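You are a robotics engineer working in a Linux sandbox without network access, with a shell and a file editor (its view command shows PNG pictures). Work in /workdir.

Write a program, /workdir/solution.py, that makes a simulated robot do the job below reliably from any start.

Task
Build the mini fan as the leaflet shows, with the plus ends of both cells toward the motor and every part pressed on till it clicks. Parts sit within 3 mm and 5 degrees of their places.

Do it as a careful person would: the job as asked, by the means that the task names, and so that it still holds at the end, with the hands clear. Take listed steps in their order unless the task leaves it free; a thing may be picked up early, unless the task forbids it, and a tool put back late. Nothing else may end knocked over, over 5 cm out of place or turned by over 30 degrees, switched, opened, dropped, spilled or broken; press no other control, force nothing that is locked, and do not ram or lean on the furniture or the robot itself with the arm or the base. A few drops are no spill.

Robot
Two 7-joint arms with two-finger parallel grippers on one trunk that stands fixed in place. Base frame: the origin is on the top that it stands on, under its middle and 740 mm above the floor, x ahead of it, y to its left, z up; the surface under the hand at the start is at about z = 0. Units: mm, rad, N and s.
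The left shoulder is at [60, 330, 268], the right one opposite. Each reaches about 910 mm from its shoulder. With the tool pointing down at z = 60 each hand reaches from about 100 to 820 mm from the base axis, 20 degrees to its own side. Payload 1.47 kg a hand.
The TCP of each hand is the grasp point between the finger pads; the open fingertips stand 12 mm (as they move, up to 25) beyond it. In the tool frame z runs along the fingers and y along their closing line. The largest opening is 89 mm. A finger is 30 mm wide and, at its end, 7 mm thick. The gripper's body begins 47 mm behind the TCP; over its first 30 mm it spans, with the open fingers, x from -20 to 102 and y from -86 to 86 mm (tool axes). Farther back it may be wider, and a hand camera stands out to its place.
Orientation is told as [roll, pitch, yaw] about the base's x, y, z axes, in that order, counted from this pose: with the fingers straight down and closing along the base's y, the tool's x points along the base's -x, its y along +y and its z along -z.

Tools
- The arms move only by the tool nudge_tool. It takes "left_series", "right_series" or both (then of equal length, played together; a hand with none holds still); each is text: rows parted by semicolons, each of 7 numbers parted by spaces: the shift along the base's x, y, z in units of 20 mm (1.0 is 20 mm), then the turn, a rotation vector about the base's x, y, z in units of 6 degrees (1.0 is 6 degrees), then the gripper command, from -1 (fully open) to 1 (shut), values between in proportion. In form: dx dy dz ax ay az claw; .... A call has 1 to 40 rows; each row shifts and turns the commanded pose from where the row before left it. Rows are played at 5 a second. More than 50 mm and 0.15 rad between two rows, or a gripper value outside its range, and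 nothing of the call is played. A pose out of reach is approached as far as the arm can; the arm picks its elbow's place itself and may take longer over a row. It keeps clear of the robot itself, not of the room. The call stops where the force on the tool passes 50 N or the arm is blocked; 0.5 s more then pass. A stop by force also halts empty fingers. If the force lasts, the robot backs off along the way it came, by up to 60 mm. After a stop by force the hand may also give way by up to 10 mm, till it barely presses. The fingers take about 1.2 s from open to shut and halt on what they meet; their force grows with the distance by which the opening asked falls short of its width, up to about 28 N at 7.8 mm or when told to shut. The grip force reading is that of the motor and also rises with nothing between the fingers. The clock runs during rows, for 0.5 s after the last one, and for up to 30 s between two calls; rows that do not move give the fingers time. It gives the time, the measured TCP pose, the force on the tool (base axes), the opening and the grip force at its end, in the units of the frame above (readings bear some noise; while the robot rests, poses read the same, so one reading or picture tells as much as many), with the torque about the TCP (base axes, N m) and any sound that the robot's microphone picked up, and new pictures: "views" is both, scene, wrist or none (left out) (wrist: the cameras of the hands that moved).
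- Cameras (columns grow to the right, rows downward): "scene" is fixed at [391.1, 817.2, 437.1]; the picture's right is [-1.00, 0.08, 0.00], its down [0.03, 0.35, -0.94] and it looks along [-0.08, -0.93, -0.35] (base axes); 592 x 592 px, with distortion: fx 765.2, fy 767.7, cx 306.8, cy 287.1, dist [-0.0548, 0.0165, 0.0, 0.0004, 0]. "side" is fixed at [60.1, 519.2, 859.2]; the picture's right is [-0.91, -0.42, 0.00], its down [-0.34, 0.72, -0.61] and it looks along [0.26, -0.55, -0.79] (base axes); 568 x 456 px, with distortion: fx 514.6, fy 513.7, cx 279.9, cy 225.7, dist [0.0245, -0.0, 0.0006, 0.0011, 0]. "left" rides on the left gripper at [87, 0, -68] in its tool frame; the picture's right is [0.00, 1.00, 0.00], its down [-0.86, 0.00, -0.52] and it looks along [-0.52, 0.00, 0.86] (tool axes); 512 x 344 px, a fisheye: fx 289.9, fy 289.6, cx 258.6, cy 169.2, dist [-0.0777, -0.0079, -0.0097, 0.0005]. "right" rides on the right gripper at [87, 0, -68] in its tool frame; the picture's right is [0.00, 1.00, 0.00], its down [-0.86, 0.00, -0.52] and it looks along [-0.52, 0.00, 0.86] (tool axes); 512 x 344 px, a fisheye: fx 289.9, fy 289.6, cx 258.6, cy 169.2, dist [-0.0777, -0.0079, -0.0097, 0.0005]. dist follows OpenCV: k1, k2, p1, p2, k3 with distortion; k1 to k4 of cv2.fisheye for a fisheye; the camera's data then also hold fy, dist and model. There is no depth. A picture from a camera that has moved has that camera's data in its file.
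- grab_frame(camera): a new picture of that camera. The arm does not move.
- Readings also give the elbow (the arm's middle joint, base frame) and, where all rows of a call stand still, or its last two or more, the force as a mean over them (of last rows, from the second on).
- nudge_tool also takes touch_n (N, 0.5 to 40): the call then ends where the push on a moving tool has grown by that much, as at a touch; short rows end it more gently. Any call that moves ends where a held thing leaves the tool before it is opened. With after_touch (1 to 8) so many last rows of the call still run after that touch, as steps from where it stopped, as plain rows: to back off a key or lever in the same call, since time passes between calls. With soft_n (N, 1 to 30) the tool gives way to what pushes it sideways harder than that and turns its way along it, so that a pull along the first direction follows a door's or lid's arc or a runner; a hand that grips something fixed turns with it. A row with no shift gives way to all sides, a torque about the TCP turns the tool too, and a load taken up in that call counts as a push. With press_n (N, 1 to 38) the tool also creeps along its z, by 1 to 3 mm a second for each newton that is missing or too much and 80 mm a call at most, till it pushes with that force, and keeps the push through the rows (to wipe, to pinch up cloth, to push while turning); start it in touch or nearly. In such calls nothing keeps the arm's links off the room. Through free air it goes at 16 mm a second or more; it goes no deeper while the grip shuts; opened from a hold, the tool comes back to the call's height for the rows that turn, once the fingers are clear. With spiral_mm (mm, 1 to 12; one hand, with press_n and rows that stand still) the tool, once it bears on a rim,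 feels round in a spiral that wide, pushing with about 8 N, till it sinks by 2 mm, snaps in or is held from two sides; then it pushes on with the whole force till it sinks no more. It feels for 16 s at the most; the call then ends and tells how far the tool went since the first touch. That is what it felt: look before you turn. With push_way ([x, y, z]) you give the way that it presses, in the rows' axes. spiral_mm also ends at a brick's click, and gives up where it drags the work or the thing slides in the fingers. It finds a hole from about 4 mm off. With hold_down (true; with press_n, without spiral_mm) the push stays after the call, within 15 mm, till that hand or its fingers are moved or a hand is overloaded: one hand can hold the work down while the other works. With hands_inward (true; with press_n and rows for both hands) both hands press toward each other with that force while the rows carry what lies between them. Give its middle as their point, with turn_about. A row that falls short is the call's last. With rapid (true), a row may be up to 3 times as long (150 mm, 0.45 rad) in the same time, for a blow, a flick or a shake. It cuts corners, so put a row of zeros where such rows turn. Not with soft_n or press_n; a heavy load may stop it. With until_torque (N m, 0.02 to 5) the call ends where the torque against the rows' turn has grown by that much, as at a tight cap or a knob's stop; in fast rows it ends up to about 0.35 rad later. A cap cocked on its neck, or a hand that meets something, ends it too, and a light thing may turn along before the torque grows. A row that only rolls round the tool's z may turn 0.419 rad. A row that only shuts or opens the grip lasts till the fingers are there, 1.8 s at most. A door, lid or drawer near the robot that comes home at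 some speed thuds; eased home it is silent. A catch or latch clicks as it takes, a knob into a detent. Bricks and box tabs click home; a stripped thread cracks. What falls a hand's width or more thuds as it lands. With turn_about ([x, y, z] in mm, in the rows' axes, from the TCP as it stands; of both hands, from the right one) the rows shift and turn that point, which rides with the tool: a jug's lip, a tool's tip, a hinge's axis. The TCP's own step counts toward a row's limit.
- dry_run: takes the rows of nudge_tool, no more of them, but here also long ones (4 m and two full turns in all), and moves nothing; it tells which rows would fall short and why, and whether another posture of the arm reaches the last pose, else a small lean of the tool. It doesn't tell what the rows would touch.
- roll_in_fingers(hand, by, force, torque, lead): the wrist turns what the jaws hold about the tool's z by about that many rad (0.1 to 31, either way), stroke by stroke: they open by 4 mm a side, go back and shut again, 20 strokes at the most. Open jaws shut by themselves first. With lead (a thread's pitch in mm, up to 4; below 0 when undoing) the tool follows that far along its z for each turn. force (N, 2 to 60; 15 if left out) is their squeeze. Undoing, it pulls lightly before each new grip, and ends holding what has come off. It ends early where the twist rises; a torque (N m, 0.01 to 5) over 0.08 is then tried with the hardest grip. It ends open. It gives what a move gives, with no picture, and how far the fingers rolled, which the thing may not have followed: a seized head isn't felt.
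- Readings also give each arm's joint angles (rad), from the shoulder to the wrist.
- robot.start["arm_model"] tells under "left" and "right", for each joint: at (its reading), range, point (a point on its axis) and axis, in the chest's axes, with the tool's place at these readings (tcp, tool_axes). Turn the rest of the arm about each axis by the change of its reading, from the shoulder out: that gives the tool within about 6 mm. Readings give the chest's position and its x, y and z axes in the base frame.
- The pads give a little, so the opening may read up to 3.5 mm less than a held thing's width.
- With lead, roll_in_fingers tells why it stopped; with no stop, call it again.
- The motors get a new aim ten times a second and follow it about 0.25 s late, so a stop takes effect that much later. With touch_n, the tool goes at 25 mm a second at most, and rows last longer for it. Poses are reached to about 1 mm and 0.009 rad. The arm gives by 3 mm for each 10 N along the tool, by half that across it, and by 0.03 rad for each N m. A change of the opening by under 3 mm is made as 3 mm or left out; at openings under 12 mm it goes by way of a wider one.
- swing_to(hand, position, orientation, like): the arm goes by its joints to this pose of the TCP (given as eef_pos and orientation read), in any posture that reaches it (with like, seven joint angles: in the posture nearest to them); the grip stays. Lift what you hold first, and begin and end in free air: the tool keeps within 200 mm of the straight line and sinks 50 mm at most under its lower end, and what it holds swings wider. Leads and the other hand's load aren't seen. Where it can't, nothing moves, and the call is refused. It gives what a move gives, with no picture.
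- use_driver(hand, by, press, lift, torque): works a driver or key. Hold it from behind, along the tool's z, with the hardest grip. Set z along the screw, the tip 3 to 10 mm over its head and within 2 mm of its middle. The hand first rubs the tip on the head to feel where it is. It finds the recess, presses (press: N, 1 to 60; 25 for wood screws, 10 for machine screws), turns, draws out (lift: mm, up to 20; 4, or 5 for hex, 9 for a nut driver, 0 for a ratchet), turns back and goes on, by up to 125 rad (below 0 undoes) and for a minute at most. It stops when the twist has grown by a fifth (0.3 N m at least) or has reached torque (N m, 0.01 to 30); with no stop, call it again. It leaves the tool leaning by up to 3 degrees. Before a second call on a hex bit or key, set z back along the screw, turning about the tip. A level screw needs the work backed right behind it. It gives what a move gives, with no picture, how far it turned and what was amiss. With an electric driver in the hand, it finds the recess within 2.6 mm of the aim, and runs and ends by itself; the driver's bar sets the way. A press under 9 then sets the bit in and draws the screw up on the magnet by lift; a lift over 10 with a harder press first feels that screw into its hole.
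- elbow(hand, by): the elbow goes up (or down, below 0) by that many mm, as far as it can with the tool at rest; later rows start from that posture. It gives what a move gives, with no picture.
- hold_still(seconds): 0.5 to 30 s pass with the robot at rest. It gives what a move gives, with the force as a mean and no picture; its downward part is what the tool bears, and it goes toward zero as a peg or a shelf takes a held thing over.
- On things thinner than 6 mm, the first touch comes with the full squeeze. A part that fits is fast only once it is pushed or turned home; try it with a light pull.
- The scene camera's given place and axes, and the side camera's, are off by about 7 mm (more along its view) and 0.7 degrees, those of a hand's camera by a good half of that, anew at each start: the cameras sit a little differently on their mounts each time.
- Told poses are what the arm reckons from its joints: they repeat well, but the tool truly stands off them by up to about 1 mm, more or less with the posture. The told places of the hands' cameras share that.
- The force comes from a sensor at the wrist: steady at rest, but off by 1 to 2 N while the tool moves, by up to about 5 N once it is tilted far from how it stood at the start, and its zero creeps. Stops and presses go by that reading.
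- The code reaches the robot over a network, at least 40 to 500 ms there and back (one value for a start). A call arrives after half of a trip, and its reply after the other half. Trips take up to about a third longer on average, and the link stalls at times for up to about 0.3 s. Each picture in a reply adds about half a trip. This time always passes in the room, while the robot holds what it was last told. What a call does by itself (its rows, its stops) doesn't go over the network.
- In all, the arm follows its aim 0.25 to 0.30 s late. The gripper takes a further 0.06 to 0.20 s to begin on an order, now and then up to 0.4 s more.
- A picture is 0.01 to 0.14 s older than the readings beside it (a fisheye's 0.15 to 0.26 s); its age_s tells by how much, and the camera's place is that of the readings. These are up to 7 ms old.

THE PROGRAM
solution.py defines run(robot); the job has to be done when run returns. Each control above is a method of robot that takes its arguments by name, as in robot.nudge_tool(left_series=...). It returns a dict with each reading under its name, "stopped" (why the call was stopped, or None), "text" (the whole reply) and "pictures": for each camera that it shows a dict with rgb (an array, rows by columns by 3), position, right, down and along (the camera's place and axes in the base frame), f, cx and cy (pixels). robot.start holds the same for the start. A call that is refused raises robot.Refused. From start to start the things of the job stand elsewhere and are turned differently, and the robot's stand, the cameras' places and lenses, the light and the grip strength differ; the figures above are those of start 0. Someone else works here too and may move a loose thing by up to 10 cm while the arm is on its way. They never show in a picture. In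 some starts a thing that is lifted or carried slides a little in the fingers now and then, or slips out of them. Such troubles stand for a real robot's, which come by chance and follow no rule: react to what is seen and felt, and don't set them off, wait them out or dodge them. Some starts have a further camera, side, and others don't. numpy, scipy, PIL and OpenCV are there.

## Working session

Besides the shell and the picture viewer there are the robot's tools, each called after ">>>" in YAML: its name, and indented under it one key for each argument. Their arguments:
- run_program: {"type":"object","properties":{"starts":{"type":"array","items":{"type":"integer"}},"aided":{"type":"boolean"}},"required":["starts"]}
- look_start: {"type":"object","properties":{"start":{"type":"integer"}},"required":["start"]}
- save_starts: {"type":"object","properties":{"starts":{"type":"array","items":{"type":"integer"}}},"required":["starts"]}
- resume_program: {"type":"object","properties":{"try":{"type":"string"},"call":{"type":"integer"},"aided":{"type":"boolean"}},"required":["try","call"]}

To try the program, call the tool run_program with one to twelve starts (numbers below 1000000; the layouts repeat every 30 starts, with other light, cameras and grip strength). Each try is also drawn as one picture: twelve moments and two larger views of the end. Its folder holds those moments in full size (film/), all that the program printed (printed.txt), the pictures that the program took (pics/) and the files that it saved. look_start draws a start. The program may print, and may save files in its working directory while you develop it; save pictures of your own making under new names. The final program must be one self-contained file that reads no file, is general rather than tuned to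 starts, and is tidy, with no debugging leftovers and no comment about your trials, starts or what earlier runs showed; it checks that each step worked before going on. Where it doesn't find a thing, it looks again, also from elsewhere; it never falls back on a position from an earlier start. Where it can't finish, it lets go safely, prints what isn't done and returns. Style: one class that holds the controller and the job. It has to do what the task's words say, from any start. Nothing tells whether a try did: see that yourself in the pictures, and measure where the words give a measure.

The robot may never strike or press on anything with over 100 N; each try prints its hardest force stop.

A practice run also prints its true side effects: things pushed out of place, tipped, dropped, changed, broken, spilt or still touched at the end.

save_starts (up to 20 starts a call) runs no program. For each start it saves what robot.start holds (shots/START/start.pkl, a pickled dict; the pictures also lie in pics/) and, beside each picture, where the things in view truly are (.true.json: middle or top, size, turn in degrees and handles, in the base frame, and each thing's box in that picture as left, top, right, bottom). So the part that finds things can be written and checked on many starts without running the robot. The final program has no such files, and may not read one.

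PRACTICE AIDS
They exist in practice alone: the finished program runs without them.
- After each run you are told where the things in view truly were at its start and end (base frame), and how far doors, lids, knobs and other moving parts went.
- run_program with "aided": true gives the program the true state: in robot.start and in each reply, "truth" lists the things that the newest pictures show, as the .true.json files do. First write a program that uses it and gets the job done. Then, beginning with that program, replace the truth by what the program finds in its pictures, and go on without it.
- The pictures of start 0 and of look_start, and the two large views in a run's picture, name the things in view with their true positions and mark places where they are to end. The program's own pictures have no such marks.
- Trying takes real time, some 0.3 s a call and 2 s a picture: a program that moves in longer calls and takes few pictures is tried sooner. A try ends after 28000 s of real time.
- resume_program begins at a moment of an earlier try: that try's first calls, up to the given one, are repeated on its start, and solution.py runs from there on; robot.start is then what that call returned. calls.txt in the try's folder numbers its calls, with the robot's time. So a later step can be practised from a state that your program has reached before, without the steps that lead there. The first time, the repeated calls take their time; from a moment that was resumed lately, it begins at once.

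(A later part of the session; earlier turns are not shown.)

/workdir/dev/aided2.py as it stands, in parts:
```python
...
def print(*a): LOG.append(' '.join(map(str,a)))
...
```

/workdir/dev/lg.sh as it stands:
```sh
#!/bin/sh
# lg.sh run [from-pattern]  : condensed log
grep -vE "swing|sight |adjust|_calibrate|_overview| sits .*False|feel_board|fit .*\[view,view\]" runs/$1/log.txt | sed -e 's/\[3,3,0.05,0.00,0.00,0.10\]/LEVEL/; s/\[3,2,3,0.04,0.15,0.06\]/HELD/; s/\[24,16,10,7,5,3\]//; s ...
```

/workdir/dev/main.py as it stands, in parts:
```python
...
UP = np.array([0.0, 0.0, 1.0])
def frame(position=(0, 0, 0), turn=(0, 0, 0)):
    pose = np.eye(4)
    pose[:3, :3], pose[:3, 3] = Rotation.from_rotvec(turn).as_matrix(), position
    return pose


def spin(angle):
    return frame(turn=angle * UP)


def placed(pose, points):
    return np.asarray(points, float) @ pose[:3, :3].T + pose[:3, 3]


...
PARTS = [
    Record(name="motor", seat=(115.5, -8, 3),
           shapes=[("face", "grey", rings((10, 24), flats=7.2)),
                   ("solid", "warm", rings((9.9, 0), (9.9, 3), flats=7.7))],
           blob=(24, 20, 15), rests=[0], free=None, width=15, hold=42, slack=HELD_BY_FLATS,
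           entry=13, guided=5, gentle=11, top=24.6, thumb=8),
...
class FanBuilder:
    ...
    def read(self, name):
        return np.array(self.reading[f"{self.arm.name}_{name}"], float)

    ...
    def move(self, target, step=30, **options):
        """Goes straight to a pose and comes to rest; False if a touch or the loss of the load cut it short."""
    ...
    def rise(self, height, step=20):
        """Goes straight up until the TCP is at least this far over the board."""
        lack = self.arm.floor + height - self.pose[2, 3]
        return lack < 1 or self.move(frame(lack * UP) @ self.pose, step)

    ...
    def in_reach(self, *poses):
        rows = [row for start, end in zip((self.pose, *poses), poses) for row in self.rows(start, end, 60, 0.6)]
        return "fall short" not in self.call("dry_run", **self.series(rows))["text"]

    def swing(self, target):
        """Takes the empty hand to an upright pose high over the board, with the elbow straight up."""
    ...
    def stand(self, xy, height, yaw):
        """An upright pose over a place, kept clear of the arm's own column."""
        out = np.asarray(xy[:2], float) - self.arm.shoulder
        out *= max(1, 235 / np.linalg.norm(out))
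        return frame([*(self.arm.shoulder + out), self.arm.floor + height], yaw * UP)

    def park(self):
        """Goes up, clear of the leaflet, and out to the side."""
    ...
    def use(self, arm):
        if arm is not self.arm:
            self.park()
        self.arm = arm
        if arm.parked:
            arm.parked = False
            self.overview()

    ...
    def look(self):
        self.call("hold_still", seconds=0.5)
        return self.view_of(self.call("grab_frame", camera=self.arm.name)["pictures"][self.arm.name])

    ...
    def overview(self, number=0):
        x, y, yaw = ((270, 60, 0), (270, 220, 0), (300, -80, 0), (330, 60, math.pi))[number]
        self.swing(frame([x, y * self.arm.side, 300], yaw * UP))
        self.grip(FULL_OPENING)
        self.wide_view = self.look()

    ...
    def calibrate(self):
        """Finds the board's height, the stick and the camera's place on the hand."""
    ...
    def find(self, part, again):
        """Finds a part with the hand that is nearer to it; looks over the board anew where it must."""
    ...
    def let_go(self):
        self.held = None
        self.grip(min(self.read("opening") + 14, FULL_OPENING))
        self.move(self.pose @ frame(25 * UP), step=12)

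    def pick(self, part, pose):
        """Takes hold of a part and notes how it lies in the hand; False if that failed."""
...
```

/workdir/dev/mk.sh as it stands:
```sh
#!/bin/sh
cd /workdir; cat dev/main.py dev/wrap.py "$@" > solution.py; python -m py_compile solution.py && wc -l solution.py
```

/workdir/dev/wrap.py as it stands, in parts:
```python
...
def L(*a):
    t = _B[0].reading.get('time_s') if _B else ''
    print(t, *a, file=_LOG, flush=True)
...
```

>>> run_program:
  starts: [0,8]
  aided: true

```text
start 0: the program ran to its end; ended at 351 s after 310 calls; force stops 0; side effects: none; picture: runs/019_start0/film.png
truly, at the start (base frame, mm): fan motor middle [230.0, -145.0, 42.0], turned -90.0 degrees; guard dish middle [235.0, -220.0, 31.0], turned -90.0 degrees; fan propeller middle [320.0, -140.0, 41.0], turned -90.0 degrees; guard cage middle [335.0, -220.0, 36.0], turned -90.0 degrees; blue cell middle [215.0, 230.0, 32.0], turned -90.0 degrees; blue cell middle [265.0, 230.0, 32.0], turned -90.0 degrees; battery cover middle [370.0, 230.0, 35.0], turned -90.0 degrees; mini fan leaflet middle [580.0, -24.0, 133.0], turned -90.0 degrees; fan stick middle [307.0, 45.0, 38.0], turned -90.0 degrees; mini fan board middle [300.0, 25.0, 21.0], turned -90.0 degrees
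truly, at the end (base frame, mm): fan motor middle [301.0, -36.0, 45.0], turned -91.0 degrees; guard dish middle [301.0, -36.0, 47.0], turned -90.0 degrees; fan propeller middle [301.0, -36.0, 61.0], turned -54.0 degrees; guard cage middle [301.0, -36.0, 60.0], turned -79.0 degrees; blue cell middle [215.0, 230.0, 32.0], turned -90.0 degrees; blue cell middle [265.0, 230.0, 32.0], turned -90.0 degrees; battery cover middle [370.0, 230.0, 35.0], turned -90.0 degrees
Stopped: the first cell is out of reach. Not fitted: first cell, second cell, cover

start 8: the program ran to its end; ended at 400 s after 327 calls; force stops 0; side effects: none; picture: runs/019_start8/film.png
truly, at the start (base frame, mm): fan motor middle [230.0, -95.0, 42.0], turned -90.0 degrees; guard dish middle [235.0, -170.0, 31.0], turned -90.0 degrees; fan propeller middle [320.0, -90.0, 41.0], turned -90.0 degrees; guard cage middle [335.0, -170.0, 36.0], turned -90.0 degrees; blue cell middle [215.0, 280.0, 32.0], turned -90.0 degrees; blue cell middle [265.0, 280.0, 32.0], turned -90.0 degrees; battery cover middle [370.0, 280.0, 35.0], turned -90.0 degrees; mini fan leaflet middle [581.0, 119.0, 133.0], turned -90.0 degrees; fan stick middle [307.0, 95.0, 38.0], turned -90.0 degrees; mini fan board middle [300.0, 75.0, 21.0], turned -90.0 degrees
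truly, at the end (base frame, mm): fan motor middle [302.0, 13.0, 45.0], turned -90.0 degrees; guard dish middle [302.0, 13.0, 47.0], turned -89.0 degrees; fan propeller middle [302.0, 13.0, 61.0], turned -54.0 degrees; guard cage middle [302.0, 13.0, 60.0], turned -75.0 degrees; blue cell middle [215.0, 280.0, 32.0], turned -90.0 degrees; blue cell middle [265.0, 280.0, 32.0], turned -90.0 degrees; battery cover middle [370.0, 280.0, 35.0], turned -90.0 degrees
Stopped: the first cell is out of reach. Not fitted: first cell, second cell, cover
```

```bash
cd /workdir && cat > dev/sm.py <<'E'
import sys,glob,re,pickle,numpy as np
for pat in sys.argv[1:]:
  for d in sorted(glob.glob(f'/workdir/runs/{pat}_start*'),key=lambda s:int(s.split('start')[1])):
    try: L=open(d+'/log.txt').read().split('\n')
    except OSError: continue
    out=[]; cur=''
    for l in L:
        w=l.split()
        if len(w)<2: continue
        if 'left the tool' in l: cur+='L'
        elif 'heard: snap' in l: cur+='*'
        elif 'heard' in l: cur+='<'+l.split('heard: ')[1][:14]+'>'
        elif 'REFUSED' in l: cur+='R'
        elif 'stopped' in l and 'as much as was asked' in l: cur+='t' if out or cur else ''
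        elif 'stopped' in l: cur+='S'
        elif 'out of reach' in l: cur+='o'
        elif w[1]=='locate': cur+='n' if l.rstrip().endswith('None') else ''
        elif w[1]=='pick': cur+='P' if '=> True' in l else 'p'
        elif w[1]=='push': cur+='[%s]'%re.search(r'=> (\S+)',l).group(1)[:-1]
        elif w[1]=='press': cur+='T'
        elif w[1]=='set_down': cur+='D'
        elif w[1]=='build_in': out.append(w[2][:3]+':'+cur); cur=''
        elif w[1]=='END': out.append(cur+' '+l)
        elif 'Traceback' in l: cur+='CRASH'
    print(d.split('/')[-1],' '.join(out))
E
dev/mk.sh; python dev/sm.py 017 019
```

```text
931 solution.py
017_start0 mot:P*[-0.8] dis:P[-4.6]*L[-3.0]T pro:P*[-0.0] cag:P*[-0.0] fir:P*[-1.0] sec:P*[-0.3] cov:P*[0.4]  464.5 END done 7
017_start8 mot:P*[-0.4] dis:P*[-0.2] pro:P*[-0.0] cag:PLP*[-0.1] fir:P[4.7]*[0.6]T P[7.0][6.8][6.7][3.0][8.5]T[8.5]T[8.8]TppPL[16.0]ppp 779.2 END done 5
019_start0 mot:P*[-0.4] dis:nP*[-0.4] pro:P*[-0.1] cag:P*[-0.1] tp 350.8 END done 4
019_start8 mot:P*[-0.3] dis:pPLP*[-1.1] pro:P*[-0.1] cag:P*[-0.2]  400.1 END done 4
```

>>> run_program:
  starts: [1,2,3,4,5,6,7,8,9,10,15,25]
  aided: true

```text
start 1: the program ran to its end; ended at 502 s after 417 calls; force stops 0; side effects: none; picture: runs/020_start1/film.png
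truly, at the start (base frame, mm): fan motor middle [280.0, -145.0, 42.0], turned -90.0 degrees; guard dish middle [285.0, -220.0, 31.0], turned -90.0 degrees; fan propeller middle [370.0, -140.0, 41.0], turned -90.0 degrees; guard cage middle [385.0, -220.0, 36.0], turned -90.0 degrees; blue cell middle [265.0, 230.0, 32.0], turned -90.0 degrees; blue cell middle [315.0, 230.0, 32.0], turned -90.0 degrees; battery cover middle [420.0, 230.0, 35.0], turned -90.0 degrees; fan stick middle [357.0, 45.0, 38.0], turned -90.0 degrees; mini fan board middle [350.0, 25.0, 21.0], turned -90.0 degrees; mini fan leaflet middle [629.0, -9.0, 133.0], turned -90.0 degrees
truly, at the end (base frame, mm): fan motor middle [352.0, -36.0, 45.0], turned -90.0 degrees; guard dish middle [352.0, -36.0, 47.0], turned -91.0 degrees; fan propeller middle [352.0, -36.0, 61.0], turned -90.0 degrees; guard cage middle [352.0, -36.0, 60.0], turned -91.0 degrees; blue cell middle [360.0, 108.0, 44.0], turned -91.0 degrees; blue cell middle [360.0, 52.0, 45.0], turned -91.0 degrees; battery cover middle [360.0, 80.0, 45.0], turned -90.0 degrees
The fan is built: all seven parts clicked home.

start 2: the program ran to its end; ended at 462 s after 408 calls; force stops 0; side effects: none; picture: runs/020_start2/film.png
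truly, at the start (base frame, mm): fan motor middle [280.0, -145.0, 42.0], turned -90.0 degrees; guard dish middle [285.0, -220.0, 31.0], turned -90.0 degrees; fan propeller middle [370.0, -140.0, 41.0], turned -90.0 degrees; guard cage middle [385.0, -220.0, 36.0], turned -90.0 degrees; blue cell middle [265.0, 230.0, 32.0], turned -90.0 degrees; blue cell middle [315.0, 230.0, 32.0], turned -90.0 degrees; battery cover middle [420.0, 230.0, 35.0], turned -90.0 degrees; mini fan leaflet middle [623.0, 23.0, 133.0], turned -87.0 degrees; fan stick middle [357.0, 45.0, 38.0], turned -90.0 degrees; mini fan board middle [350.0, 25.0, 21.0], turned -90.0 degrees
truly, at the end (base frame, mm): fan motor middle [353.0, -37.0, 45.0], turned -90.0 degrees; guard dish middle [353.0, -37.0, 47.0], turned -90.0 degrees; fan propeller middle [353.0, -37.0, 61.0], turned -90.0 degrees; guard cage middle [353.0, -37.0, 60.0], turned -90.0 degrees; blue cell middle [361.0, 51.0, 45.0], turned -90.0 degrees; blue cell middle [361.0, 107.0, 45.0], turned -90.0 degrees; battery cover middle [361.0, 79.0, 45.0], turned -90.0 degrees
The fan is built: all seven parts clicked home.

start 3: the program ran to its end; ended at 518 s after 436 calls; force stops 0; side effects: none; picture: runs/020_start3/film.png
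truly, at the start (base frame, mm): fan motor middle [280.0, -45.0, 42.0], turned -90.0 degrees; guard dish middle [285.0, -120.0, 31.0], turned -90.0 degrees; fan propeller middle [370.0, -40.0, 41.0], turned -90.0 degrees; guard cage middle [385.0, -120.0, 36.0], turned -90.0 degrees; blue cell middle [265.0, 330.0, 32.0], turned -90.0 degrees; blue cell middle [315.0, 330.0, 32.0], turned -90.0 degrees; battery cover middle [420.0, 330.0, 35.0], turned -90.0 degrees; mini fan leaflet middle [626.0, 144.0, 133.0], turned -86.0 degrees; fan stick middle [357.0, 145.0, 38.0], turned -90.0 degrees; mini fan board middle [350.0, 125.0, 21.0], turned -90.0 degrees
truly, at the end (base frame, mm): fan motor middle [353.0, 64.0, 45.0], turned -90.0 degrees; guard dish middle [353.0, 64.0, 47.0], turned -90.0 degrees; fan propeller middle [353.0, 64.0, 61.0], turned -90.0 degrees; guard cage middle [353.0, 64.0, 60.0], turned -89.0 degrees; blue cell middle [360.0, 152.0, 44.0], turned -90.0 degrees; blue cell middle [360.0, 208.0, 45.0], turned -90.0 degrees; battery cover middle [360.0, 180.0, 45.0], turned -90.0 degrees
The fan is built: all seven parts clicked home.

start 4: the program ran to its end; ended at 566 s after 478 calls; force stops 0; side effects: none; picture: runs/020_start4/film.png
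truly, at the start (base frame, mm): fan motor middle [230.0, -195.0, 42.0], turned -90.0 degrees; guard dish middle [235.0, -270.0, 31.0], turned -90.0 degrees; fan propeller middle [320.0, -190.0, 41.0], turned -90.0 degrees; guard cage middle [335.0, -270.0, 36.0], turned -90.0 degrees; blue cell middle [215.0, 180.0, 32.0], turned -90.0 degrees; blue cell middle [265.0, 180.0, 32.0], turned -90.0 degrees; battery cover middle [370.0, 180.0, 35.0], turned -90.0 degrees; mini fan leaflet middle [568.0, -94.0, 133.0], turned -87.0 degrees; fan stick middle [308.0, -5.0, 38.0], turned -90.0 degrees; mini fan board middle [300.0, -25.0, 21.0], turned -90.0 degrees
truly, at the end (base frame, mm): fan motor middle [303.0, -87.0, 45.0], turned -89.0 degrees; guard dish middle [303.0, -87.0, 47.0], turned -90.0 degrees; fan propeller middle [303.0, -87.0, 61.0], turned -90.0 degrees; guard cage middle [303.0, -87.0, 60.0], turned -90.0 degrees; blue cell middle [310.0, 1.0, 44.0], turned -90.0 degrees; blue cell middle [310.0, 57.0, 44.0], turned -90.0 degrees; battery cover middle [310.0, 29.0, 45.0], turned -89.0 degrees
The fan is built: all seven parts clicked home.

start 5: the program ran to its end; ended at 479 s after 434 calls; force stops 0; side effects: none; picture: runs/020_start5/film.png
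truly, at the start (base frame, mm): fan motor middle [280.0, -195.0, 42.0], turned -90.0 degrees; guard dish middle [285.0, -270.0, 31.0], turned -90.0 degrees; fan propeller middle [370.0, -190.0, 41.0], turned -90.0 degrees; guard cage middle [385.0, -270.0, 36.0], turned -90.0 degrees; blue cell middle [265.0, 180.0, 32.0], turned -90.0 degrees; blue cell middle [315.0, 180.0, 32.0], turned -90.0 degrees; battery cover middle [420.0, 180.0, 35.0], turned -90.0 degrees; fan stick middle [358.0, -5.0, 38.0], turned -90.0 degrees; mini fan board middle [350.0, -25.0, 21.0], turned -90.0 degrees; mini fan leaflet middle [626.0, -18.0, 133.0], turned -90.0 degrees
truly, at the end (base frame, mm): fan motor middle [352.0, -86.0, 45.0], turned -90.0 degrees; guard dish middle [352.0, -86.0, 47.0], turned -90.0 degrees; fan propeller middle [352.0, -86.0, 61.0], turned -90.0 degrees; guard cage middle [352.0, -86.0, 60.0], turned -90.0 degrees; blue cell middle [360.0, 58.0, 44.0], turned -90.0 degrees; blue cell middle [360.0, 2.0, 44.0], turned -90.0 degrees; battery cover middle [360.0, 30.0, 45.0], turned -90.0 degrees
The fan is built: all seven parts clicked home.

start 6: the program ran to its end; ended at 557 s after 386 calls; force stops 0; side effects: none; picture: runs/020_start6/film.png
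truly, at the start (base frame, mm): fan motor middle [280.0, -145.0, 42.0], turned -90.0 degrees; guard dish middle [285.0, -220.0, 31.0], turned -90.0 degrees; fan propeller middle [370.0, -140.0, 41.0], turned -90.0 degrees; guard cage middle [385.0, -220.0, 36.0], turned -90.0 degrees; blue cell middle [265.0, 230.0, 32.0], turned -90.0 degrees; blue cell middle [315.0, 230.0, 32.0], turned -90.0 degrees; battery cover middle [420.0, 230.0, 35.0], turned -90.0 degrees; fan stick middle [357.0, 45.0, 38.0], turned -90.0 degrees; mini fan board middle [350.0, 25.0, 21.0], turned -90.0 degrees; mini fan leaflet middle [615.0, 11.0, 133.0], turned -92.0 degrees
truly, at the end (base frame, mm): fan motor middle [352.0, -37.0, 45.0], turned -90.0 degrees; guard dish middle [352.0, -37.0, 47.0], turned -90.0 degrees; fan propeller middle [352.0, -37.0, 61.0], turned -101.0 degrees; guard cage middle [352.0, -37.0, 60.0], turned -90.0 degrees; blue cell middle [359.0, 107.0, 45.0], turned -89.0 degrees; blue cell middle [359.0, 51.0, 45.0], turned -89.0 degrees; battery cover middle [359.0, 79.0, 45.0], turned -90.0 degrees
The fan is built: all seven parts clicked home.

start 7: the program ran to its end; ended at 568 s after 397 calls; force stops 0; side effects: none; picture: runs/020_start7/film.png
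truly, at the start (base frame, mm): fan motor middle [280.0, -145.0, 42.0], turned -90.0 degrees; guard dish middle [285.0, -220.0, 31.0], turned -90.0 degrees; fan propeller middle [370.0, -140.0, 41.0], turned -90.0 degrees; guard cage middle [385.0, -220.0, 36.0], turned -90.0 degrees; blue cell middle [265.0, 230.0, 32.0], turned -90.0 degrees; blue cell middle [315.0, 230.0, 32.0], turned -90.0 degrees; battery cover middle [420.0, 230.0, 35.0], turned -90.0 degrees; fan stick middle [357.0, 45.0, 38.0], turned -90.0 degrees; mini fan board middle [350.0, 25.0, 21.0], turned -90.0 degrees; mini fan leaflet middle [630.0, 54.0, 133.0], turned -88.0 degrees
truly, at the end (base frame, mm): fan motor middle [353.0, -36.0, 45.0], turned -90.0 degrees; guard dish middle [353.0, -36.0, 47.0], turned -90.0 degrees; fan propeller middle [353.0, -36.0, 61.0], turned -90.0 degrees; guard cage middle [353.0, -36.0, 60.0], turned -90.0 degrees; blue cell middle [361.0, 52.0, 44.0], turned -90.0 degrees; blue cell middle [527.0, 52.0, 7.0], turned -88.0 degrees; battery cover middle [420.0, 230.0, 35.0], turned -90.0 degrees
Stopped: the second cell was not found. Not fitted: second cell, cover

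start 8: the program ran to its end; ended at 636 s after 527 calls; force stops 0; side effects: none; picture: runs/020_start8/film.png
truly, at the start (base frame, mm): fan motor middle [230.0, -95.0, 42.0], turned -90.0 degrees; guard dish middle [235.0, -170.0, 31.0], turned -90.0 degrees; fan propeller middle [320.0, -90.0, 41.0], turned -90.0 degrees; guard cage middle [335.0, -170.0, 36.0], turned -90.0 degrees; blue cell middle [215.0, 280.0, 32.0], turned -90.0 degrees; blue cell middle [265.0, 280.0, 32.0], turned -90.0 degrees; battery cover middle [370.0, 280.0, 35.0], turned -90.0 degrees; mini fan leaflet middle [581.0, 119.0, 133.0], turned -90.0 degrees; fan stick middle [307.0, 95.0, 38.0], turned -90.0 degrees; mini fan board middle [300.0, 75.0, 21.0], turned -90.0 degrees
truly, at the end (base frame, mm): fan motor middle [302.0, 14.0, 45.0], turned -89.0 degrees; guard dish middle [302.0, 14.0, 47.0], turned -90.0 degrees; fan propeller middle [302.0, 14.0, 61.0], turned -72.0 degrees; guard cage middle [302.0, 14.0, 60.0], turned -89.0 degrees; blue cell middle [310.0, 102.0, 44.0], turned -90.0 degrees; blue cell middle [310.0, 158.0, 44.0], turned -90.0 degrees; battery cover middle [310.0, 130.0, 45.0], turned -90.0 degrees
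The fan is built: all seven parts clicked home.

start 9: the program ran to its end; ended at 575 s after 431 calls; force stops 0; side effects: none; picture: runs/020_start9/film.png
truly, at the start (base frame, mm): fan motor middle [280.0, -145.0, 42.0], turned -90.0 degrees; guard dish middle [285.0, -220.0, 31.0], turned -90.0 degrees; fan propeller middle [370.0, -140.0, 41.0], turned -90.0 degrees; guard cage middle [385.0, -220.0, 36.0], turned -90.0 degrees; blue cell middle [265.0, 230.0, 32.0], turned -90.0 degrees; blue cell middle [315.0, 230.0, 32.0], turned -90.0 degrees; battery cover middle [420.0, 230.0, 35.0], turned -90.0 degrees; fan stick middle [357.0, 45.0, 38.0], turned -90.0 degrees; mini fan board middle [350.0, 25.0, 21.0], turned -90.0 degrees; mini fan leaflet middle [628.0, 94.0, 133.0], turned -91.0 degrees
truly, at the end (base frame, mm): fan motor middle [352.0, -36.0, 45.0], turned -90.0 degrees; guard dish middle [352.0, -36.0, 47.0], turned -90.0 degrees; fan propeller middle [352.0, -36.0, 61.0], turned -89.0 degrees; guard cage middle [352.0, -36.0, 60.0], turned -90.0 degrees; blue cell middle [360.0, 52.0, 45.0], turned -90.0 degrees; blue cell middle [360.0, 108.0, 45.0], turned -90.0 degrees; battery cover middle [360.0, 80.0, 45.0], turned -90.0 degrees
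The fan is built: all seven parts clicked home.

start 10: the program ran to its end; ended at 512 s after 406 calls; force stops 0; side effects: none; picture: runs/020_start10/film.png
truly, at the start (base frame, mm): fan motor middle [280.0, -195.0, 42.0], turned -90.0 degrees; guard dish middle [285.0, -270.0, 31.0], turned -90.0 degrees; fan propeller middle [370.0, -190.0, 41.0], turned -90.0 degrees; guard cage middle [385.0, -270.0, 36.0], turned -90.0 degrees; blue cell middle [265.0, 180.0, 32.0], turned -90.0 degrees; blue cell middle [315.0, 180.0, 32.0], turned -90.0 degrees; battery cover middle [420.0, 180.0, 35.0], turned -90.0 degrees; fan stick middle [357.0, -5.0, 38.0], turned -90.0 degrees; mini fan board middle [350.0, -25.0, 21.0], turned -90.0 degrees; mini fan leaflet middle [618.0, -61.0, 133.0], turned -88.0 degrees
truly, at the end (base frame, mm): fan motor middle [353.0, -86.0, 45.0], turned -90.0 degrees; guard dish middle [353.0, -86.0, 47.0], turned -90.0 degrees; fan propeller middle [353.0, -86.0, 61.0], turned -90.0 degrees; guard cage middle [353.0, -86.0, 60.0], turned -89.0 degrees; blue cell middle [360.0, 2.0, 45.0], turned -90.0 degrees; blue cell middle [361.0, 58.0, 45.0], turned -90.0 degrees; battery cover middle [361.0, 30.0, 45.0], turned -90.0 degrees
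The fan is built: all seven parts clicked home.

start 15: the program ran to its end; ended at 637 s after 446 calls; force stops 0; side effects: none; picture: runs/020_start15/film.png
truly, at the start (base frame, mm): fan motor middle [230.0, -95.0, 42.0], turned -90.0 degrees; guard dish middle [235.0, -170.0, 31.0], turned -90.0 degrees; fan propeller middle [320.0, -90.0, 41.0], turned -90.0 degrees; guard cage middle [335.0, -170.0, 36.0], turned -90.0 degrees; blue cell middle [215.0, 280.0, 32.0], turned -90.0 degrees; blue cell middle [265.0, 280.0, 32.0], turned -90.0 degrees; battery cover middle [370.0, 280.0, 35.0], turned -90.0 degrees; mini fan leaflet middle [566.0, 85.0, 133.0], turned -89.0 degrees; fan stick middle [307.0, 95.0, 38.0], turned -90.0 degrees; mini fan board middle [300.0, 75.0, 21.0], turned -90.0 degrees
truly, at the end (base frame, mm): fan motor middle [303.0, 14.0, 45.0], turned -90.0 degrees; guard dish middle [303.0, 14.0, 47.0], turned -90.0 degrees; fan propeller middle [303.0, 14.0, 61.0], turned -90.0 degrees; guard cage middle [303.0, 14.0, 60.0], turned -91.0 degrees; blue cell middle [311.0, 158.0, 45.0], turned -89.0 degrees; blue cell middle [311.0, 102.0, 45.0], turned -90.0 degrees; battery cover middle [311.0, 130.0, 45.0], turned -90.0 degrees
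The fan is built: all seven parts clicked home.

start 25: the program ran to its end; ended at 570 s after 399 calls; force stops 0; side effects: none; picture: runs/020_start25/film.png
truly, at the start (base frame, mm): fan motor middle [280.0, -245.0, 42.0], turned -90.0 degrees; guard dish middle [285.0, -320.0, 31.0], turned -90.0 degrees; fan propeller middle [370.0, -240.0, 41.0], turned -90.0 degrees; guard cage middle [385.0, -320.0, 36.0], turned -90.0 degrees; blue cell middle [265.0, 130.0, 32.0], turned -90.0 degrees; blue cell middle [315.0, 130.0, 32.0], turned -90.0 degrees; battery cover middle [420.0, 130.0, 35.0], turned -90.0 degrees; fan stick middle [358.0, -55.0, 38.0], turned -90.0 degrees; mini fan board middle [350.0, -75.0, 21.0], turned -90.0 degrees; mini fan leaflet middle [617.0, -112.0, 133.0], turned -88.0 degrees
truly, at the end (base frame, mm): fan motor middle [353.0, -136.0, 45.0], turned -90.0 degrees; guard dish middle [353.0, -136.0, 47.0], turned -90.0 degrees; fan propeller middle [353.0, -136.0, 61.0], turned -90.0 degrees; guard cage middle [353.0, -136.0, 60.0], turned -91.0 degrees; blue cell middle [361.0, -48.0, 45.0], turned -89.0 degrees; blue cell middle [360.0, 8.0, 45.0], turned -90.0 degrees; battery cover middle [360.0, -20.0, 45.0], turned -90.0 degrees
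The fan is built: all seven parts clicked home.
```

```bash
cd /workdir; cp dev/main.py dev/main_v1.py; python dev/sm.py 020; dev/lg.sh 020_start7 | sed -n '/build_in first/,$p' | cut -c1-200 | head -40
```

```text
020_start1 mot:P*[-0.1] dis:P*[-0.1] pro:P*[0.0] cag:P*[0.0] fir:P*[-0.4] sec:P*[-1.6] cov:PLP*[0.3]  501.9 END done 7
020_start2 mot:P*[-0.0] dis:P*[0.1] pro:P*[-0.0] cag:P*[-0.1] fir:P*[-0.4] sec:P*[0.0] cov:P*[0.1]  462.3 END done 7
020_start3 mot:P*[-0.1] dis:P*[-1.3] pro:P*[-0.7] cag:PLP*[-0.5] fir:P*[-0.6] sec:P*[0.3] cov:P*[0.3]  517.5 END done 7
020_start4 mot:P*[-0.1] dis:P*[-0.2] pro:P*[0.2] cag:P*[-0.2] fir:PLP[4.5]*[-0.8]T sec:PLP*[-0.8] cov:P*[-0.0]  566.2 END done 7
020_start5 mot:P*[-0.0] dis:P*[0.0] pro:P*[0.1] cag:nP*[0.2] fir:P*[-0.7] sec:P[4.1]*[-0.4]T cov:P*[0.0]  479.2 END done 7
020_start6 mot:P*[-0.1] dis:P*[-0.3] pro:P*[0.0] cag:P*[0.1] fir:P*[-0.4] sec:P*[0.7] cov:P*[-0.5]  557.1 END done 7
020_start7 mot:P*[1.3] dis:P*[-0.1] pro:P*[-0.0] cag:P*[-0.0] fir:P[3.9]*[-0.4]T PL 567.9 END done 5
020_start8 mot:P*[-0.4] dis:P*[-0.4] pro:PLP*[-0.1] cag:P*[0.4] fir:PLP[5.0]*[-0.5]T sec:P[3.9]*[-0.3]T cov:P[16.1][16.1]*[0.2]  636.0 END done 7
020_start9 mot:P*[-0.5] dis:P*[-0.7] pro:P*[0.1] cag:P*[0.1] fir:P*[0.9] sec:P[3.3]*[-0.0]T cov:P*[0.1]  574.6 END done 7
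020_start10 mot:P*[-0.1] dis:P*[-0.2] pro:P*[0.0] cag:P*[0.1] fir:P*[0.3] sec:P*[0.5] cov:P*[0.1]  512.0 END done 7
020_start15 mot:P*[0.1] dis:P*[-0.9] pro:P*[-0.0] cag:P*[-0.5] fir:P*[-0.3] sec:P[4.3]*[0.5]T cov:P[15.5]*[0.3]  637.0 END done 7
020_start25 mot:P*[-0.4] dis:P*[-0.7] pro:P*[-0.1] cag:P*[-0.0] fir:P*[-0.2] sec:P*[-0.5] cov:P*[-0.1]  570.3 END done 7
474.4 build_in first cell => None 
480.1    pic 47 5_survey [([361,52,44],-90,13,36.0),([315,230,32],-90,3,25.0)]
491.3    pic 49 5_survey [([361,52,44],-90,13,36.0),([315,230,32],-90,3,25.0)]
495.1    pic 50 5_survey [([361,52,44],-90,13,36.0),([315,230,32],-90,3,25.0)]
495.1 locate second cell [view,view] blob[318,236]40x14 => P(316.2,228.2,34.3|-0,-0,-90.0) 
502.4    pic 51 5_pick [([361,52,44],-90,13,36.0),([315,230,32],-90,3,25.0)]
502.4 fit second cell P(316.2,228.2,34.3|-0,-0,-90.0) LEVEL => [P(315.9,227.5,34.3|-0,-0,-89.6),0.96] 
506.3    pic 52 5_pick [([361,52,44],-90,13,36.0),([316,230,33],-90,7,25.0)]
506.3 fit second cell P(315.9,227.5,34.3|0,-0,-89.9) [3,3,0.05,0,0,0] => [P(317.3,228.2,34.3|-0,-0,-89.9),0.96] 
506.3 fit second cell P(317.3,228.2,34.3|-0,-0,-89.9) [3,0.50,3,0.00,0.15,0.00] => [P(317.3,228.1,34.2|-0,-1,-89.8),0.96] 
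506.3 pick second cell P(316.2,228.2,34.3|-0,-0,-90.0) => True P(-0.2,-1.1,-21.4|-0,-0,-179.9) P(316.2,228.4,55.7|0,0,90.1) w14.0
508.7    !! nudge_tool stopped in row 8 (left hand): the held thing left the tool; the commanded pose is now the measured one
511.0 insert second cell => False 
525.4    pic 54 5_survey [([361,52,44],-90,13,36.0),([527,52,7],-88,56,-3.0)]
536.8    pic 56 5_survey [([361,52,44],-90,13,36.0),([527,52,7],-88,56,-3.0)]
553.7    pic 59 5_survey [([361,52,44],-90,13,36.0),([527,52,7],-88,56,-3.0)]
567.9 END done 5
```

View /workdir/runs/020_start7/film.png

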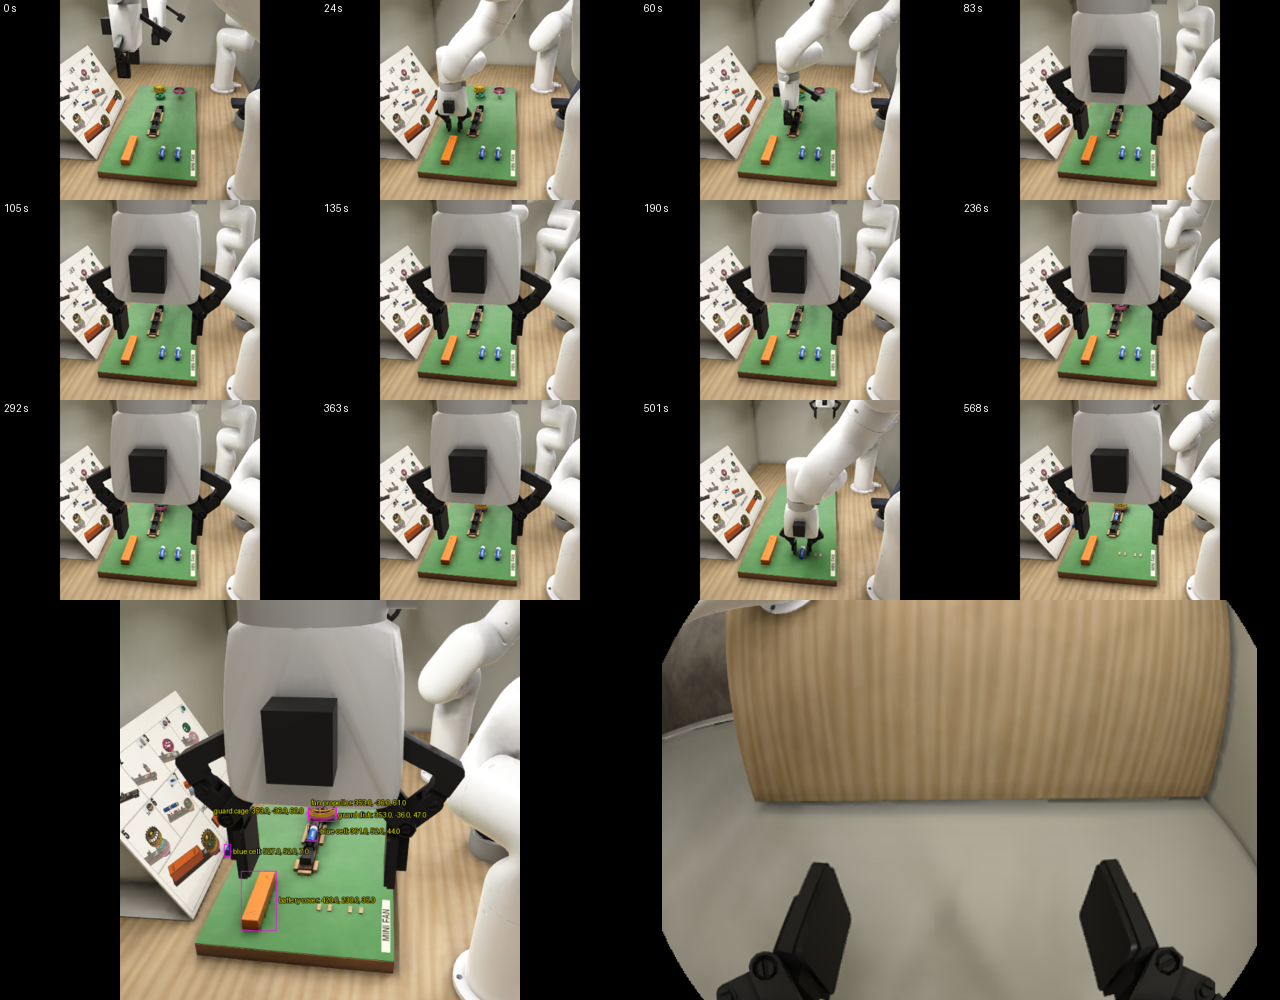

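```bash
cd /workdir && for r in runs/020_*; do echo "== $r $(grep feel_board $r/log.txt | awk '{printf "%s ", $NF}')"; grep -B1 -A9 "left the tool" $r/log.txt | grep -E "pick |left the tool|pic .*overview|locate" | sed -e 's/\.0,/,/g; s/\.0\]/]/g; s/, /,/g; s/the held thing left.*//' | cut -c1-150; done; grep -E "adjust|feel|sight_stick" runs/020_start7/log.txt | sed 's/=> \[.*\] P/P/' | head -30
```

```text
== runs/020_start1 25.24 25.24 
436.5 pick cover P(419.3,229.5,25.2|-0,0,-90.2) => True P(0.2,0.4,-31.3|0,-0.1,179.9) P(419.7,229.3,56.5|0.1,-0.1,89.7) w25.6
438.5    !! nudge_tool stopped in row 5 (left hand): 
448.8    pic 56 6_overview [([408,183,35],-91,0,25.0)]
== runs/020_start10 24.54 25.74 
== runs/020_start15 25.04 25.34 
== runs/020_start2 24.94 24.84 
== runs/020_start25 24.84 25.24 
== runs/020_start3 25.24 25.64 
289.3 pick cage P(386.2,-119.8,25.6|-0,0,-90.0) => True P(-0.1,0,-23.6|-0,0,0.0) P(386.4,-119.8,49.2|0,0,-90.0) w59.3
291.4    !! nudge_tool stopped in row 6 (right hand): 
301.7    pic 36 3_overview [([372,-47,36],-89,0,25.0)]
== runs/020_start4 25.34 25.44 
339.8 pick first cell P(214.7,178.6,32.3|0,-0,-90.0) => True P(-0.3,0.1,-21.2|-0,-0.3,-180.0) P(214.8,178.9,53.5|-0.1,-0.3,89.8) w14.1
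341.9    !! nudge_tool stopped in row 5 (left hand): 
352.2    pic 44 4_overview [([245,129,32],-92,25,23.0),([265,180,32],-90,3,25.0)]
446.5 pick second cell P(264.7,178.7,32.3|0,-0,-89.9) => True P(0,0.1,-21.6|-0,-0,-179.9) P(264.5,178.7,53.9|0,0,90.1) w14.1
448.4    !! nudge_tool stopped in row 5 (left hand): 
458.5    pic 58 5_overview [([310,1,44],-90,22,35.0),([273,124,32],-93,112,23.0)]
== runs/020_start5 24.64 25.14 
== runs/020_start6 26.24 25.64 
== runs/020_start7 27.34 25.74 
506.3 pick second cell P(316.2,228.2,34.3|-0,-0,-90.0) => True P(-0.2,-1.1,-21.4|-0,-0,-179.9) P(316.2,228.4,55.7|0,0,90.1) w14.0
508.7    !! nudge_tool stopped in row 8 (left hand): 
521.0    pic 53 5_overview [([361,52,44],-90,13,36.0),([527,52,7],-88,56,-3.0)]
532.3    pic 55 5_overview [([361,52,44],-90,13,36.0),([527,52,7],-88,56,-3.0)]
== runs/020_start8 25.44 25.34 
236.8 pick propeller P(320.3,-90,35.3|0,-0,-90.3) => True P(-0.3,0.2,-25.0|0,-0.1,-0.2) P(320.3,-90.2,60.3|0,0.2,-90.1) w46.0
238.8    !! nudge_tool stopped in row 5 (right hand): 
249.5    pic 30 2_overview [([312,-43,31],-73,0,25.0)]
380.2 pick first cell P(264.7,279.2,32.4|-0,-0,-89.8) => True P(1.4,0.7,-21.3|0,0.1,-179.9) P(264.3,278.6,53.7|0.3,0.1,90.2) w13.9
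380.2    !! nudge_tool stopped in row 6 (left hand): 
390.8    pic 49 4_overview [([215,280,32],-90,3,25.0),([265,279,32],-90,78,24.0)]
== runs/020_start9 25.74 25.64 
14.4 sight_stick view => P(361.5,79.0,25.0|0.0,0.0,-90.0) 
36.9 feel_board [431.0, 119.0] => None 27.34
39.9 adjust 4 P(359.6,79.0,27.3|0.0,0.0,-90.2) [-0.07, -0.56, 2.21, -0.06, -0.0, -0.0]
45.7 adjust 8 P(362.1,78.3,27.3|0.0,0.0,-90.2) [-2.74, -1.48, 2.06, -0.18, 0.05, 0.05]
49.5 adjust 12 P(362.1,78.3,27.3|0.0,0.0,-90.1) [-3.05, -1.06, 2.08, -0.04, 0.18, 0.0]
55.4 adjust 16 P(362.1,78.5,27.3|0.0,0.0,-90.1) [-3.54, -1.41, 2.05, -0.18, 0.35, 0.01]
61.2 adjust 20 P(362.1,78.4,27.3|0.0,0.0,-90.1) [-3.48, -1.43, 1.95, -0.2, 0.35, -0.02]
64.8 adjust 24 P(362.1,78.4,27.3|0.0,0.0,-89.9) [-3.63, -1.36, 1.92, -0.17, 0.41, -0.1]
64.8 adjust 24 P(362.1,78.4,27.3|0.0,0.0,-89.9) [-3.84, -1.39, 1.91, -0.18, 0.51, -0.14]
78.0 sight_stick view => P(357.2,78.5,25.0|0.0,0.0,-89.0) 
101.5 feel_board [428.0, 40.0] => None 25.74
104.6 adjust 4 P(360.5,78.7,25.7|0.0,0.0,-89.7) [-0.13, -0.41, 1.61, -0.08, -0.01, -0.0]
110.5 adjust 8 P(360.5,79.9,25.7|0.0,0.0,-89.7) [-0.25, -1.13, 0.87, 0.03, 0.03, 0.02]
114.1 adjust 12 P(360.5,79.9,25.7|0.0,0.0,-90.0) [-0.99, -0.86, 1.02, 0.12, 0.16, 0.51]
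119.8 adjust 16 P(360.6,79.8,25.7|0.0,0.0,-90.0) [-1.05, -1.71, 0.8, -0.19, 0.23, 0.52]
125.7 adjust 20 P(360.6,79.7,25.7|0.0,0.0,-90.0) [-1.19, -1.57, 0.8, -0.16, 0.3, 0.48]
129.3 adjust 24 P(360.5,79.7,25.7|0.0,0.0,-90.0) [-1.12, -1.69, 0.88, -0.22, 0.27, 0.53]
129.3 adjust 24 P(360.5,79.7,25.7|0.0,0.0,-90.0) [-1.19, -1.72, 0.87, -0.23, 0.3, 0.52]
194.7 adjust 3 P(360.3,80.2,25.7|0.0,0.0,-89.9) [-1.19, -1.72, 0.87, -0.23, 0.3, 0.52]
253.6 adjust 3 P(360.3,80.4,25.7|0.0,0.0,-89.8) [-1.19, -1.72, 0.87, -0.23, 0.3, 0.52]
310.4 adjust 3 P(359.8,80.5,25.7|0.0,0.0,-90.0) [-1.19, -1.72, 0.87, -0.23, 0.3, 0.52]
361.2 adjust 3 P(360.4,80.5,25.7|0.0,0.0,-90.0) [-1.19, -1.72, 0.87, -0.23, 0.3, 0.52]
381.9 adjust 4 P(362.1,78.9,27.3|0.0,0.0,-90.0) [-3.84, -1.39, 1.91, -0.18, 0.51, -0.14]
447.3 adjust 2 P(362.2,78.9,27.3|0.0,0.0,-90.0) [-3.84, -1.39, 1.91, -0.18, 0.51, -0.14]
474.4 adjust 2 P(362.5,78.7,27.3|0.0,0.0,-90.1) [-3.84, -1.39, 1.91, -0.18, 0.51, -0.14]
```

```bash
cd /workdir && cat > dev/x_lie.py <<'E'

def TEST(b):
    for b.arm in b.arms: b.park()
    b.use(b.arms[1]); b.calibrate()
    p = PARTS[0]
    pose = b.find(p, False); b.pick(p, pose); b.rise(110)
    # reach of tilted poses
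    for spot in ((230, -100), (250, 0), (330, -150), (400, -100), (420, 0), (440, -200)):
        out = []
        for yaw in range(0, 360, 45):
            up = frame([*spot, 100], math.radians(yaw) * UP)
            row = ''
            for pitch in (60, 70, -25):
                h = frame([*spot, 50], math.radians(yaw) * UP) @ frame(turn=[0, math.radians(pitch), 0])
                row += '+' if b.in_reach(up, frame(50 * UP) @ h, h) else '-'
            out.append(row)
        L('reach', spot, out)
    spot = placed(b.arm.stick, [90, -80, 0])
    seed = int(b.robot.start['right_eef_pos'][0]) % 4
    h = frame([*spot[:2], b.arm.floor + 100], math.radians(-90 + (30, -50, 80, 0)[seed]) * UP) @ frame(turn=[0, math.radians(50), 0])
    b.move(h); b.move(frame(-55 * UP) @ h, step=10, touch_n=5)
    xy = placed(b.pose, [0, 0, -42])[:2]
    b.let_go(); b.rise(110)
    b.overview()
    t = [t for t in _PICS[-1]['truth'] if 'motor' in t['name']][0]; L(t); xy = np.array(t['centre'][:2])
    for yaw in (-90, 0, 180, 90):
        yaw = math.radians(yaw)
        b.swing(b.stand(xy + 55 * spin(yaw)[:2, 0], 120, yaw)); b.look()
        b.move(b.stand(xy, 75, yaw)); b.look()
E
dev/mk.sh dev/x_lie.py
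```

```text
960 solution.py
```

>>> run_program:
  starts: [0,3,4,9]
  aided: true

```text
start 0: the program ran to its end; ended at 141 s after 240 calls; force stops 0; side effects: none; picture: runs/021_start0/film.png
truly, at the start (base frame, mm): fan motor middle [230.0, -145.0, 42.0], turned -90.0 degrees; guard dish middle [235.0, -220.0, 31.0], turned -90.0 degrees; fan propeller middle [320.0, -140.0, 41.0], turned -90.0 degrees; guard cage middle [335.0, -220.0, 36.0], turned -90.0 degrees; blue cell middle [215.0, 230.0, 32.0], turned -90.0 degrees; blue cell middle [265.0, 230.0, 32.0], turned -90.0 degrees; battery cover middle [370.0, 230.0, 35.0], turned -90.0 degrees; mini fan leaflet middle [580.0, -24.0, 133.0], turned -90.0 degrees; fan stick middle [307.0, 45.0, 38.0], turned -90.0 degrees; mini fan board middle [300.0, 25.0, 21.0], turned -90.0 degrees
truly, at the end (base frame, mm): fan motor middle [227.0, -6.0, 35.0], turned -90.0 degrees; guard dish middle [235.0, -220.0, 31.0], turned -90.0 degrees; fan propeller middle [320.0, -140.0, 41.0], turned -90.0 degrees; guard cage middle [335.0, -220.0, 36.0], turned -90.0 degrees; blue cell middle [215.0, 230.0, 32.0], turned -90.0 degrees; blue cell middle [265.0, 230.0, 32.0], turned -90.0 degrees; battery cover middle [370.0, 230.0, 35.0], turned -90.0 degrees; mini fan board middle [300.0, 25.0, 21.0], turned -90.0 degrees; fan stick middle [307.0, 45.0, 38.0], turned -90.0 degrees; mini fan leaflet middle [580.0, -24.0, 133.0], turned -90.0 degrees

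start 3: the program ran to its end; ended at 159 s after 240 calls; force stops 0; side effects: none; picture: runs/021_start3/film.png
truly, at the start (base frame, mm): fan motor middle [280.0, -45.0, 42.0], turned -90.0 degrees; guard dish middle [285.0, -120.0, 31.0], turned -90.0 degrees; fan propeller middle [370.0, -40.0, 41.0], turned -90.0 degrees; guard cage middle [385.0, -120.0, 36.0], turned -90.0 degrees; blue cell middle [265.0, 330.0, 32.0], turned -90.0 degrees; blue cell middle [315.0, 330.0, 32.0], turned -90.0 degrees; battery cover middle [420.0, 330.0, 35.0], turned -90.0 degrees; mini fan leaflet middle [626.0, 144.0, 133.0], turned -86.0 degrees; fan stick middle [357.0, 145.0, 38.0], turned -90.0 degrees; mini fan board middle [350.0, 125.0, 21.0], turned -90.0 degrees
truly, at the end (base frame, mm): fan motor middle [304.0, 109.0, 42.0], turned -143.0 degrees; guard dish middle [285.0, -120.0, 31.0], turned -90.0 degrees; fan propeller middle [370.0, -40.0, 41.0], turned -90.0 degrees; guard cage middle [385.0, -120.0, 36.0], turned -90.0 degrees; blue cell middle [265.0, 330.0, 32.0], turned -90.0 degrees; blue cell middle [315.0, 330.0, 32.0], turned -90.0 degrees; battery cover middle [420.0, 330.0, 35.0], turned -90.0 degrees; fan stick middle [358.0, 145.0, 38.0], turned -90.0 degrees; mini fan board middle [350.0, 125.0, 21.0], turned -90.0 degrees; mini fan leaflet middle [626.0, 144.0, 133.0], turned -86.0 degrees

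start 4: the program ran to its end; ended at 151 s after 240 calls; force stops 0; side effects: none; picture: runs/021_start4/film.png
truly, at the start (base frame, mm): fan motor middle [230.0, -195.0, 42.0], turned -90.0 degrees; guard dish middle [235.0, -270.0, 31.0], turned -90.0 degrees; fan propeller middle [320.0, -190.0, 41.0], turned -90.0 degrees; guard cage middle [335.0, -270.0, 36.0], turned -90.0 degrees; blue cell middle [215.0, 180.0, 32.0], turned -90.0 degrees; blue cell middle [265.0, 180.0, 32.0], turned -90.0 degrees; battery cover middle [370.0, 180.0, 35.0], turned -90.0 degrees; mini fan leaflet middle [568.0, -94.0, 133.0], turned -87.0 degrees; fan stick middle [308.0, -5.0, 38.0], turned -90.0 degrees; mini fan board middle [300.0, -25.0, 21.0], turned -90.0 degrees
truly, at the end (base frame, mm): fan motor middle [214.0, -34.0, 42.0], turned -64.0 degrees; guard dish middle [235.0, -270.0, 31.0], turned -90.0 degrees; fan propeller middle [320.0, -190.0, 41.0], turned -90.0 degrees; guard cage middle [335.0, -270.0, 36.0], turned -90.0 degrees; blue cell middle [215.0, 180.0, 32.0], turned -90.0 degrees; blue cell middle [265.0, 180.0, 32.0], turned -90.0 degrees; battery cover middle [370.0, 180.0, 35.0], turned -90.0 degrees; fan stick middle [308.0, -5.0, 38.0], turned -90.0 degrees; mini fan board middle [300.0, -25.0, 21.0], turned -90.0 degrees; mini fan leaflet middle [568.0, -94.0, 133.0], turned -87.0 degrees

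start 9: the program ran to its end; ended at 188 s after 238 calls; force stops 0; side effects: none; picture: runs/021_start9/film.png
truly, at the start (base frame, mm): fan motor middle [280.0, -145.0, 42.0], turned -90.0 degrees; guard dish middle [285.0, -220.0, 31.0], turned -90.0 degrees; fan propeller middle [370.0, -140.0, 41.0], turned -90.0 degrees; guard cage middle [385.0, -220.0, 36.0], turned -90.0 degrees; blue cell middle [265.0, 230.0, 32.0], turned -90.0 degrees; blue cell middle [315.0, 230.0, 32.0], turned -90.0 degrees; battery cover middle [420.0, 230.0, 35.0], turned -90.0 degrees; fan stick middle [357.0, 45.0, 38.0], turned -90.0 degrees; mini fan board middle [350.0, 25.0, 21.0], turned -90.0 degrees; mini fan leaflet middle [628.0, 94.0, 133.0], turned -91.0 degrees
truly, at the end (base frame, mm): fan motor middle [280.0, 20.0, 42.0], turned -89.0 degrees; guard dish middle [285.0, -220.0, 31.0], turned -90.0 degrees; fan propeller middle [370.0, -140.0, 41.0], turned -90.0 degrees; guard cage middle [385.0, -220.0, 36.0], turned -90.0 degrees; blue cell middle [265.0, 230.0, 32.0], turned -90.0 degrees; blue cell middle [315.0, 230.0, 32.0], turned -90.0 degrees; battery cover middle [420.0, 230.0, 35.0], turned -90.0 degrees; fan stick middle [357.0, 45.0, 38.0], turned -90.0 degrees; mini fan board middle [350.0, 25.0, 21.0], turned -90.0 degrees; mini fan leaflet middle [628.0, 94.0, 133.0], turned -91.0 degrees
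```

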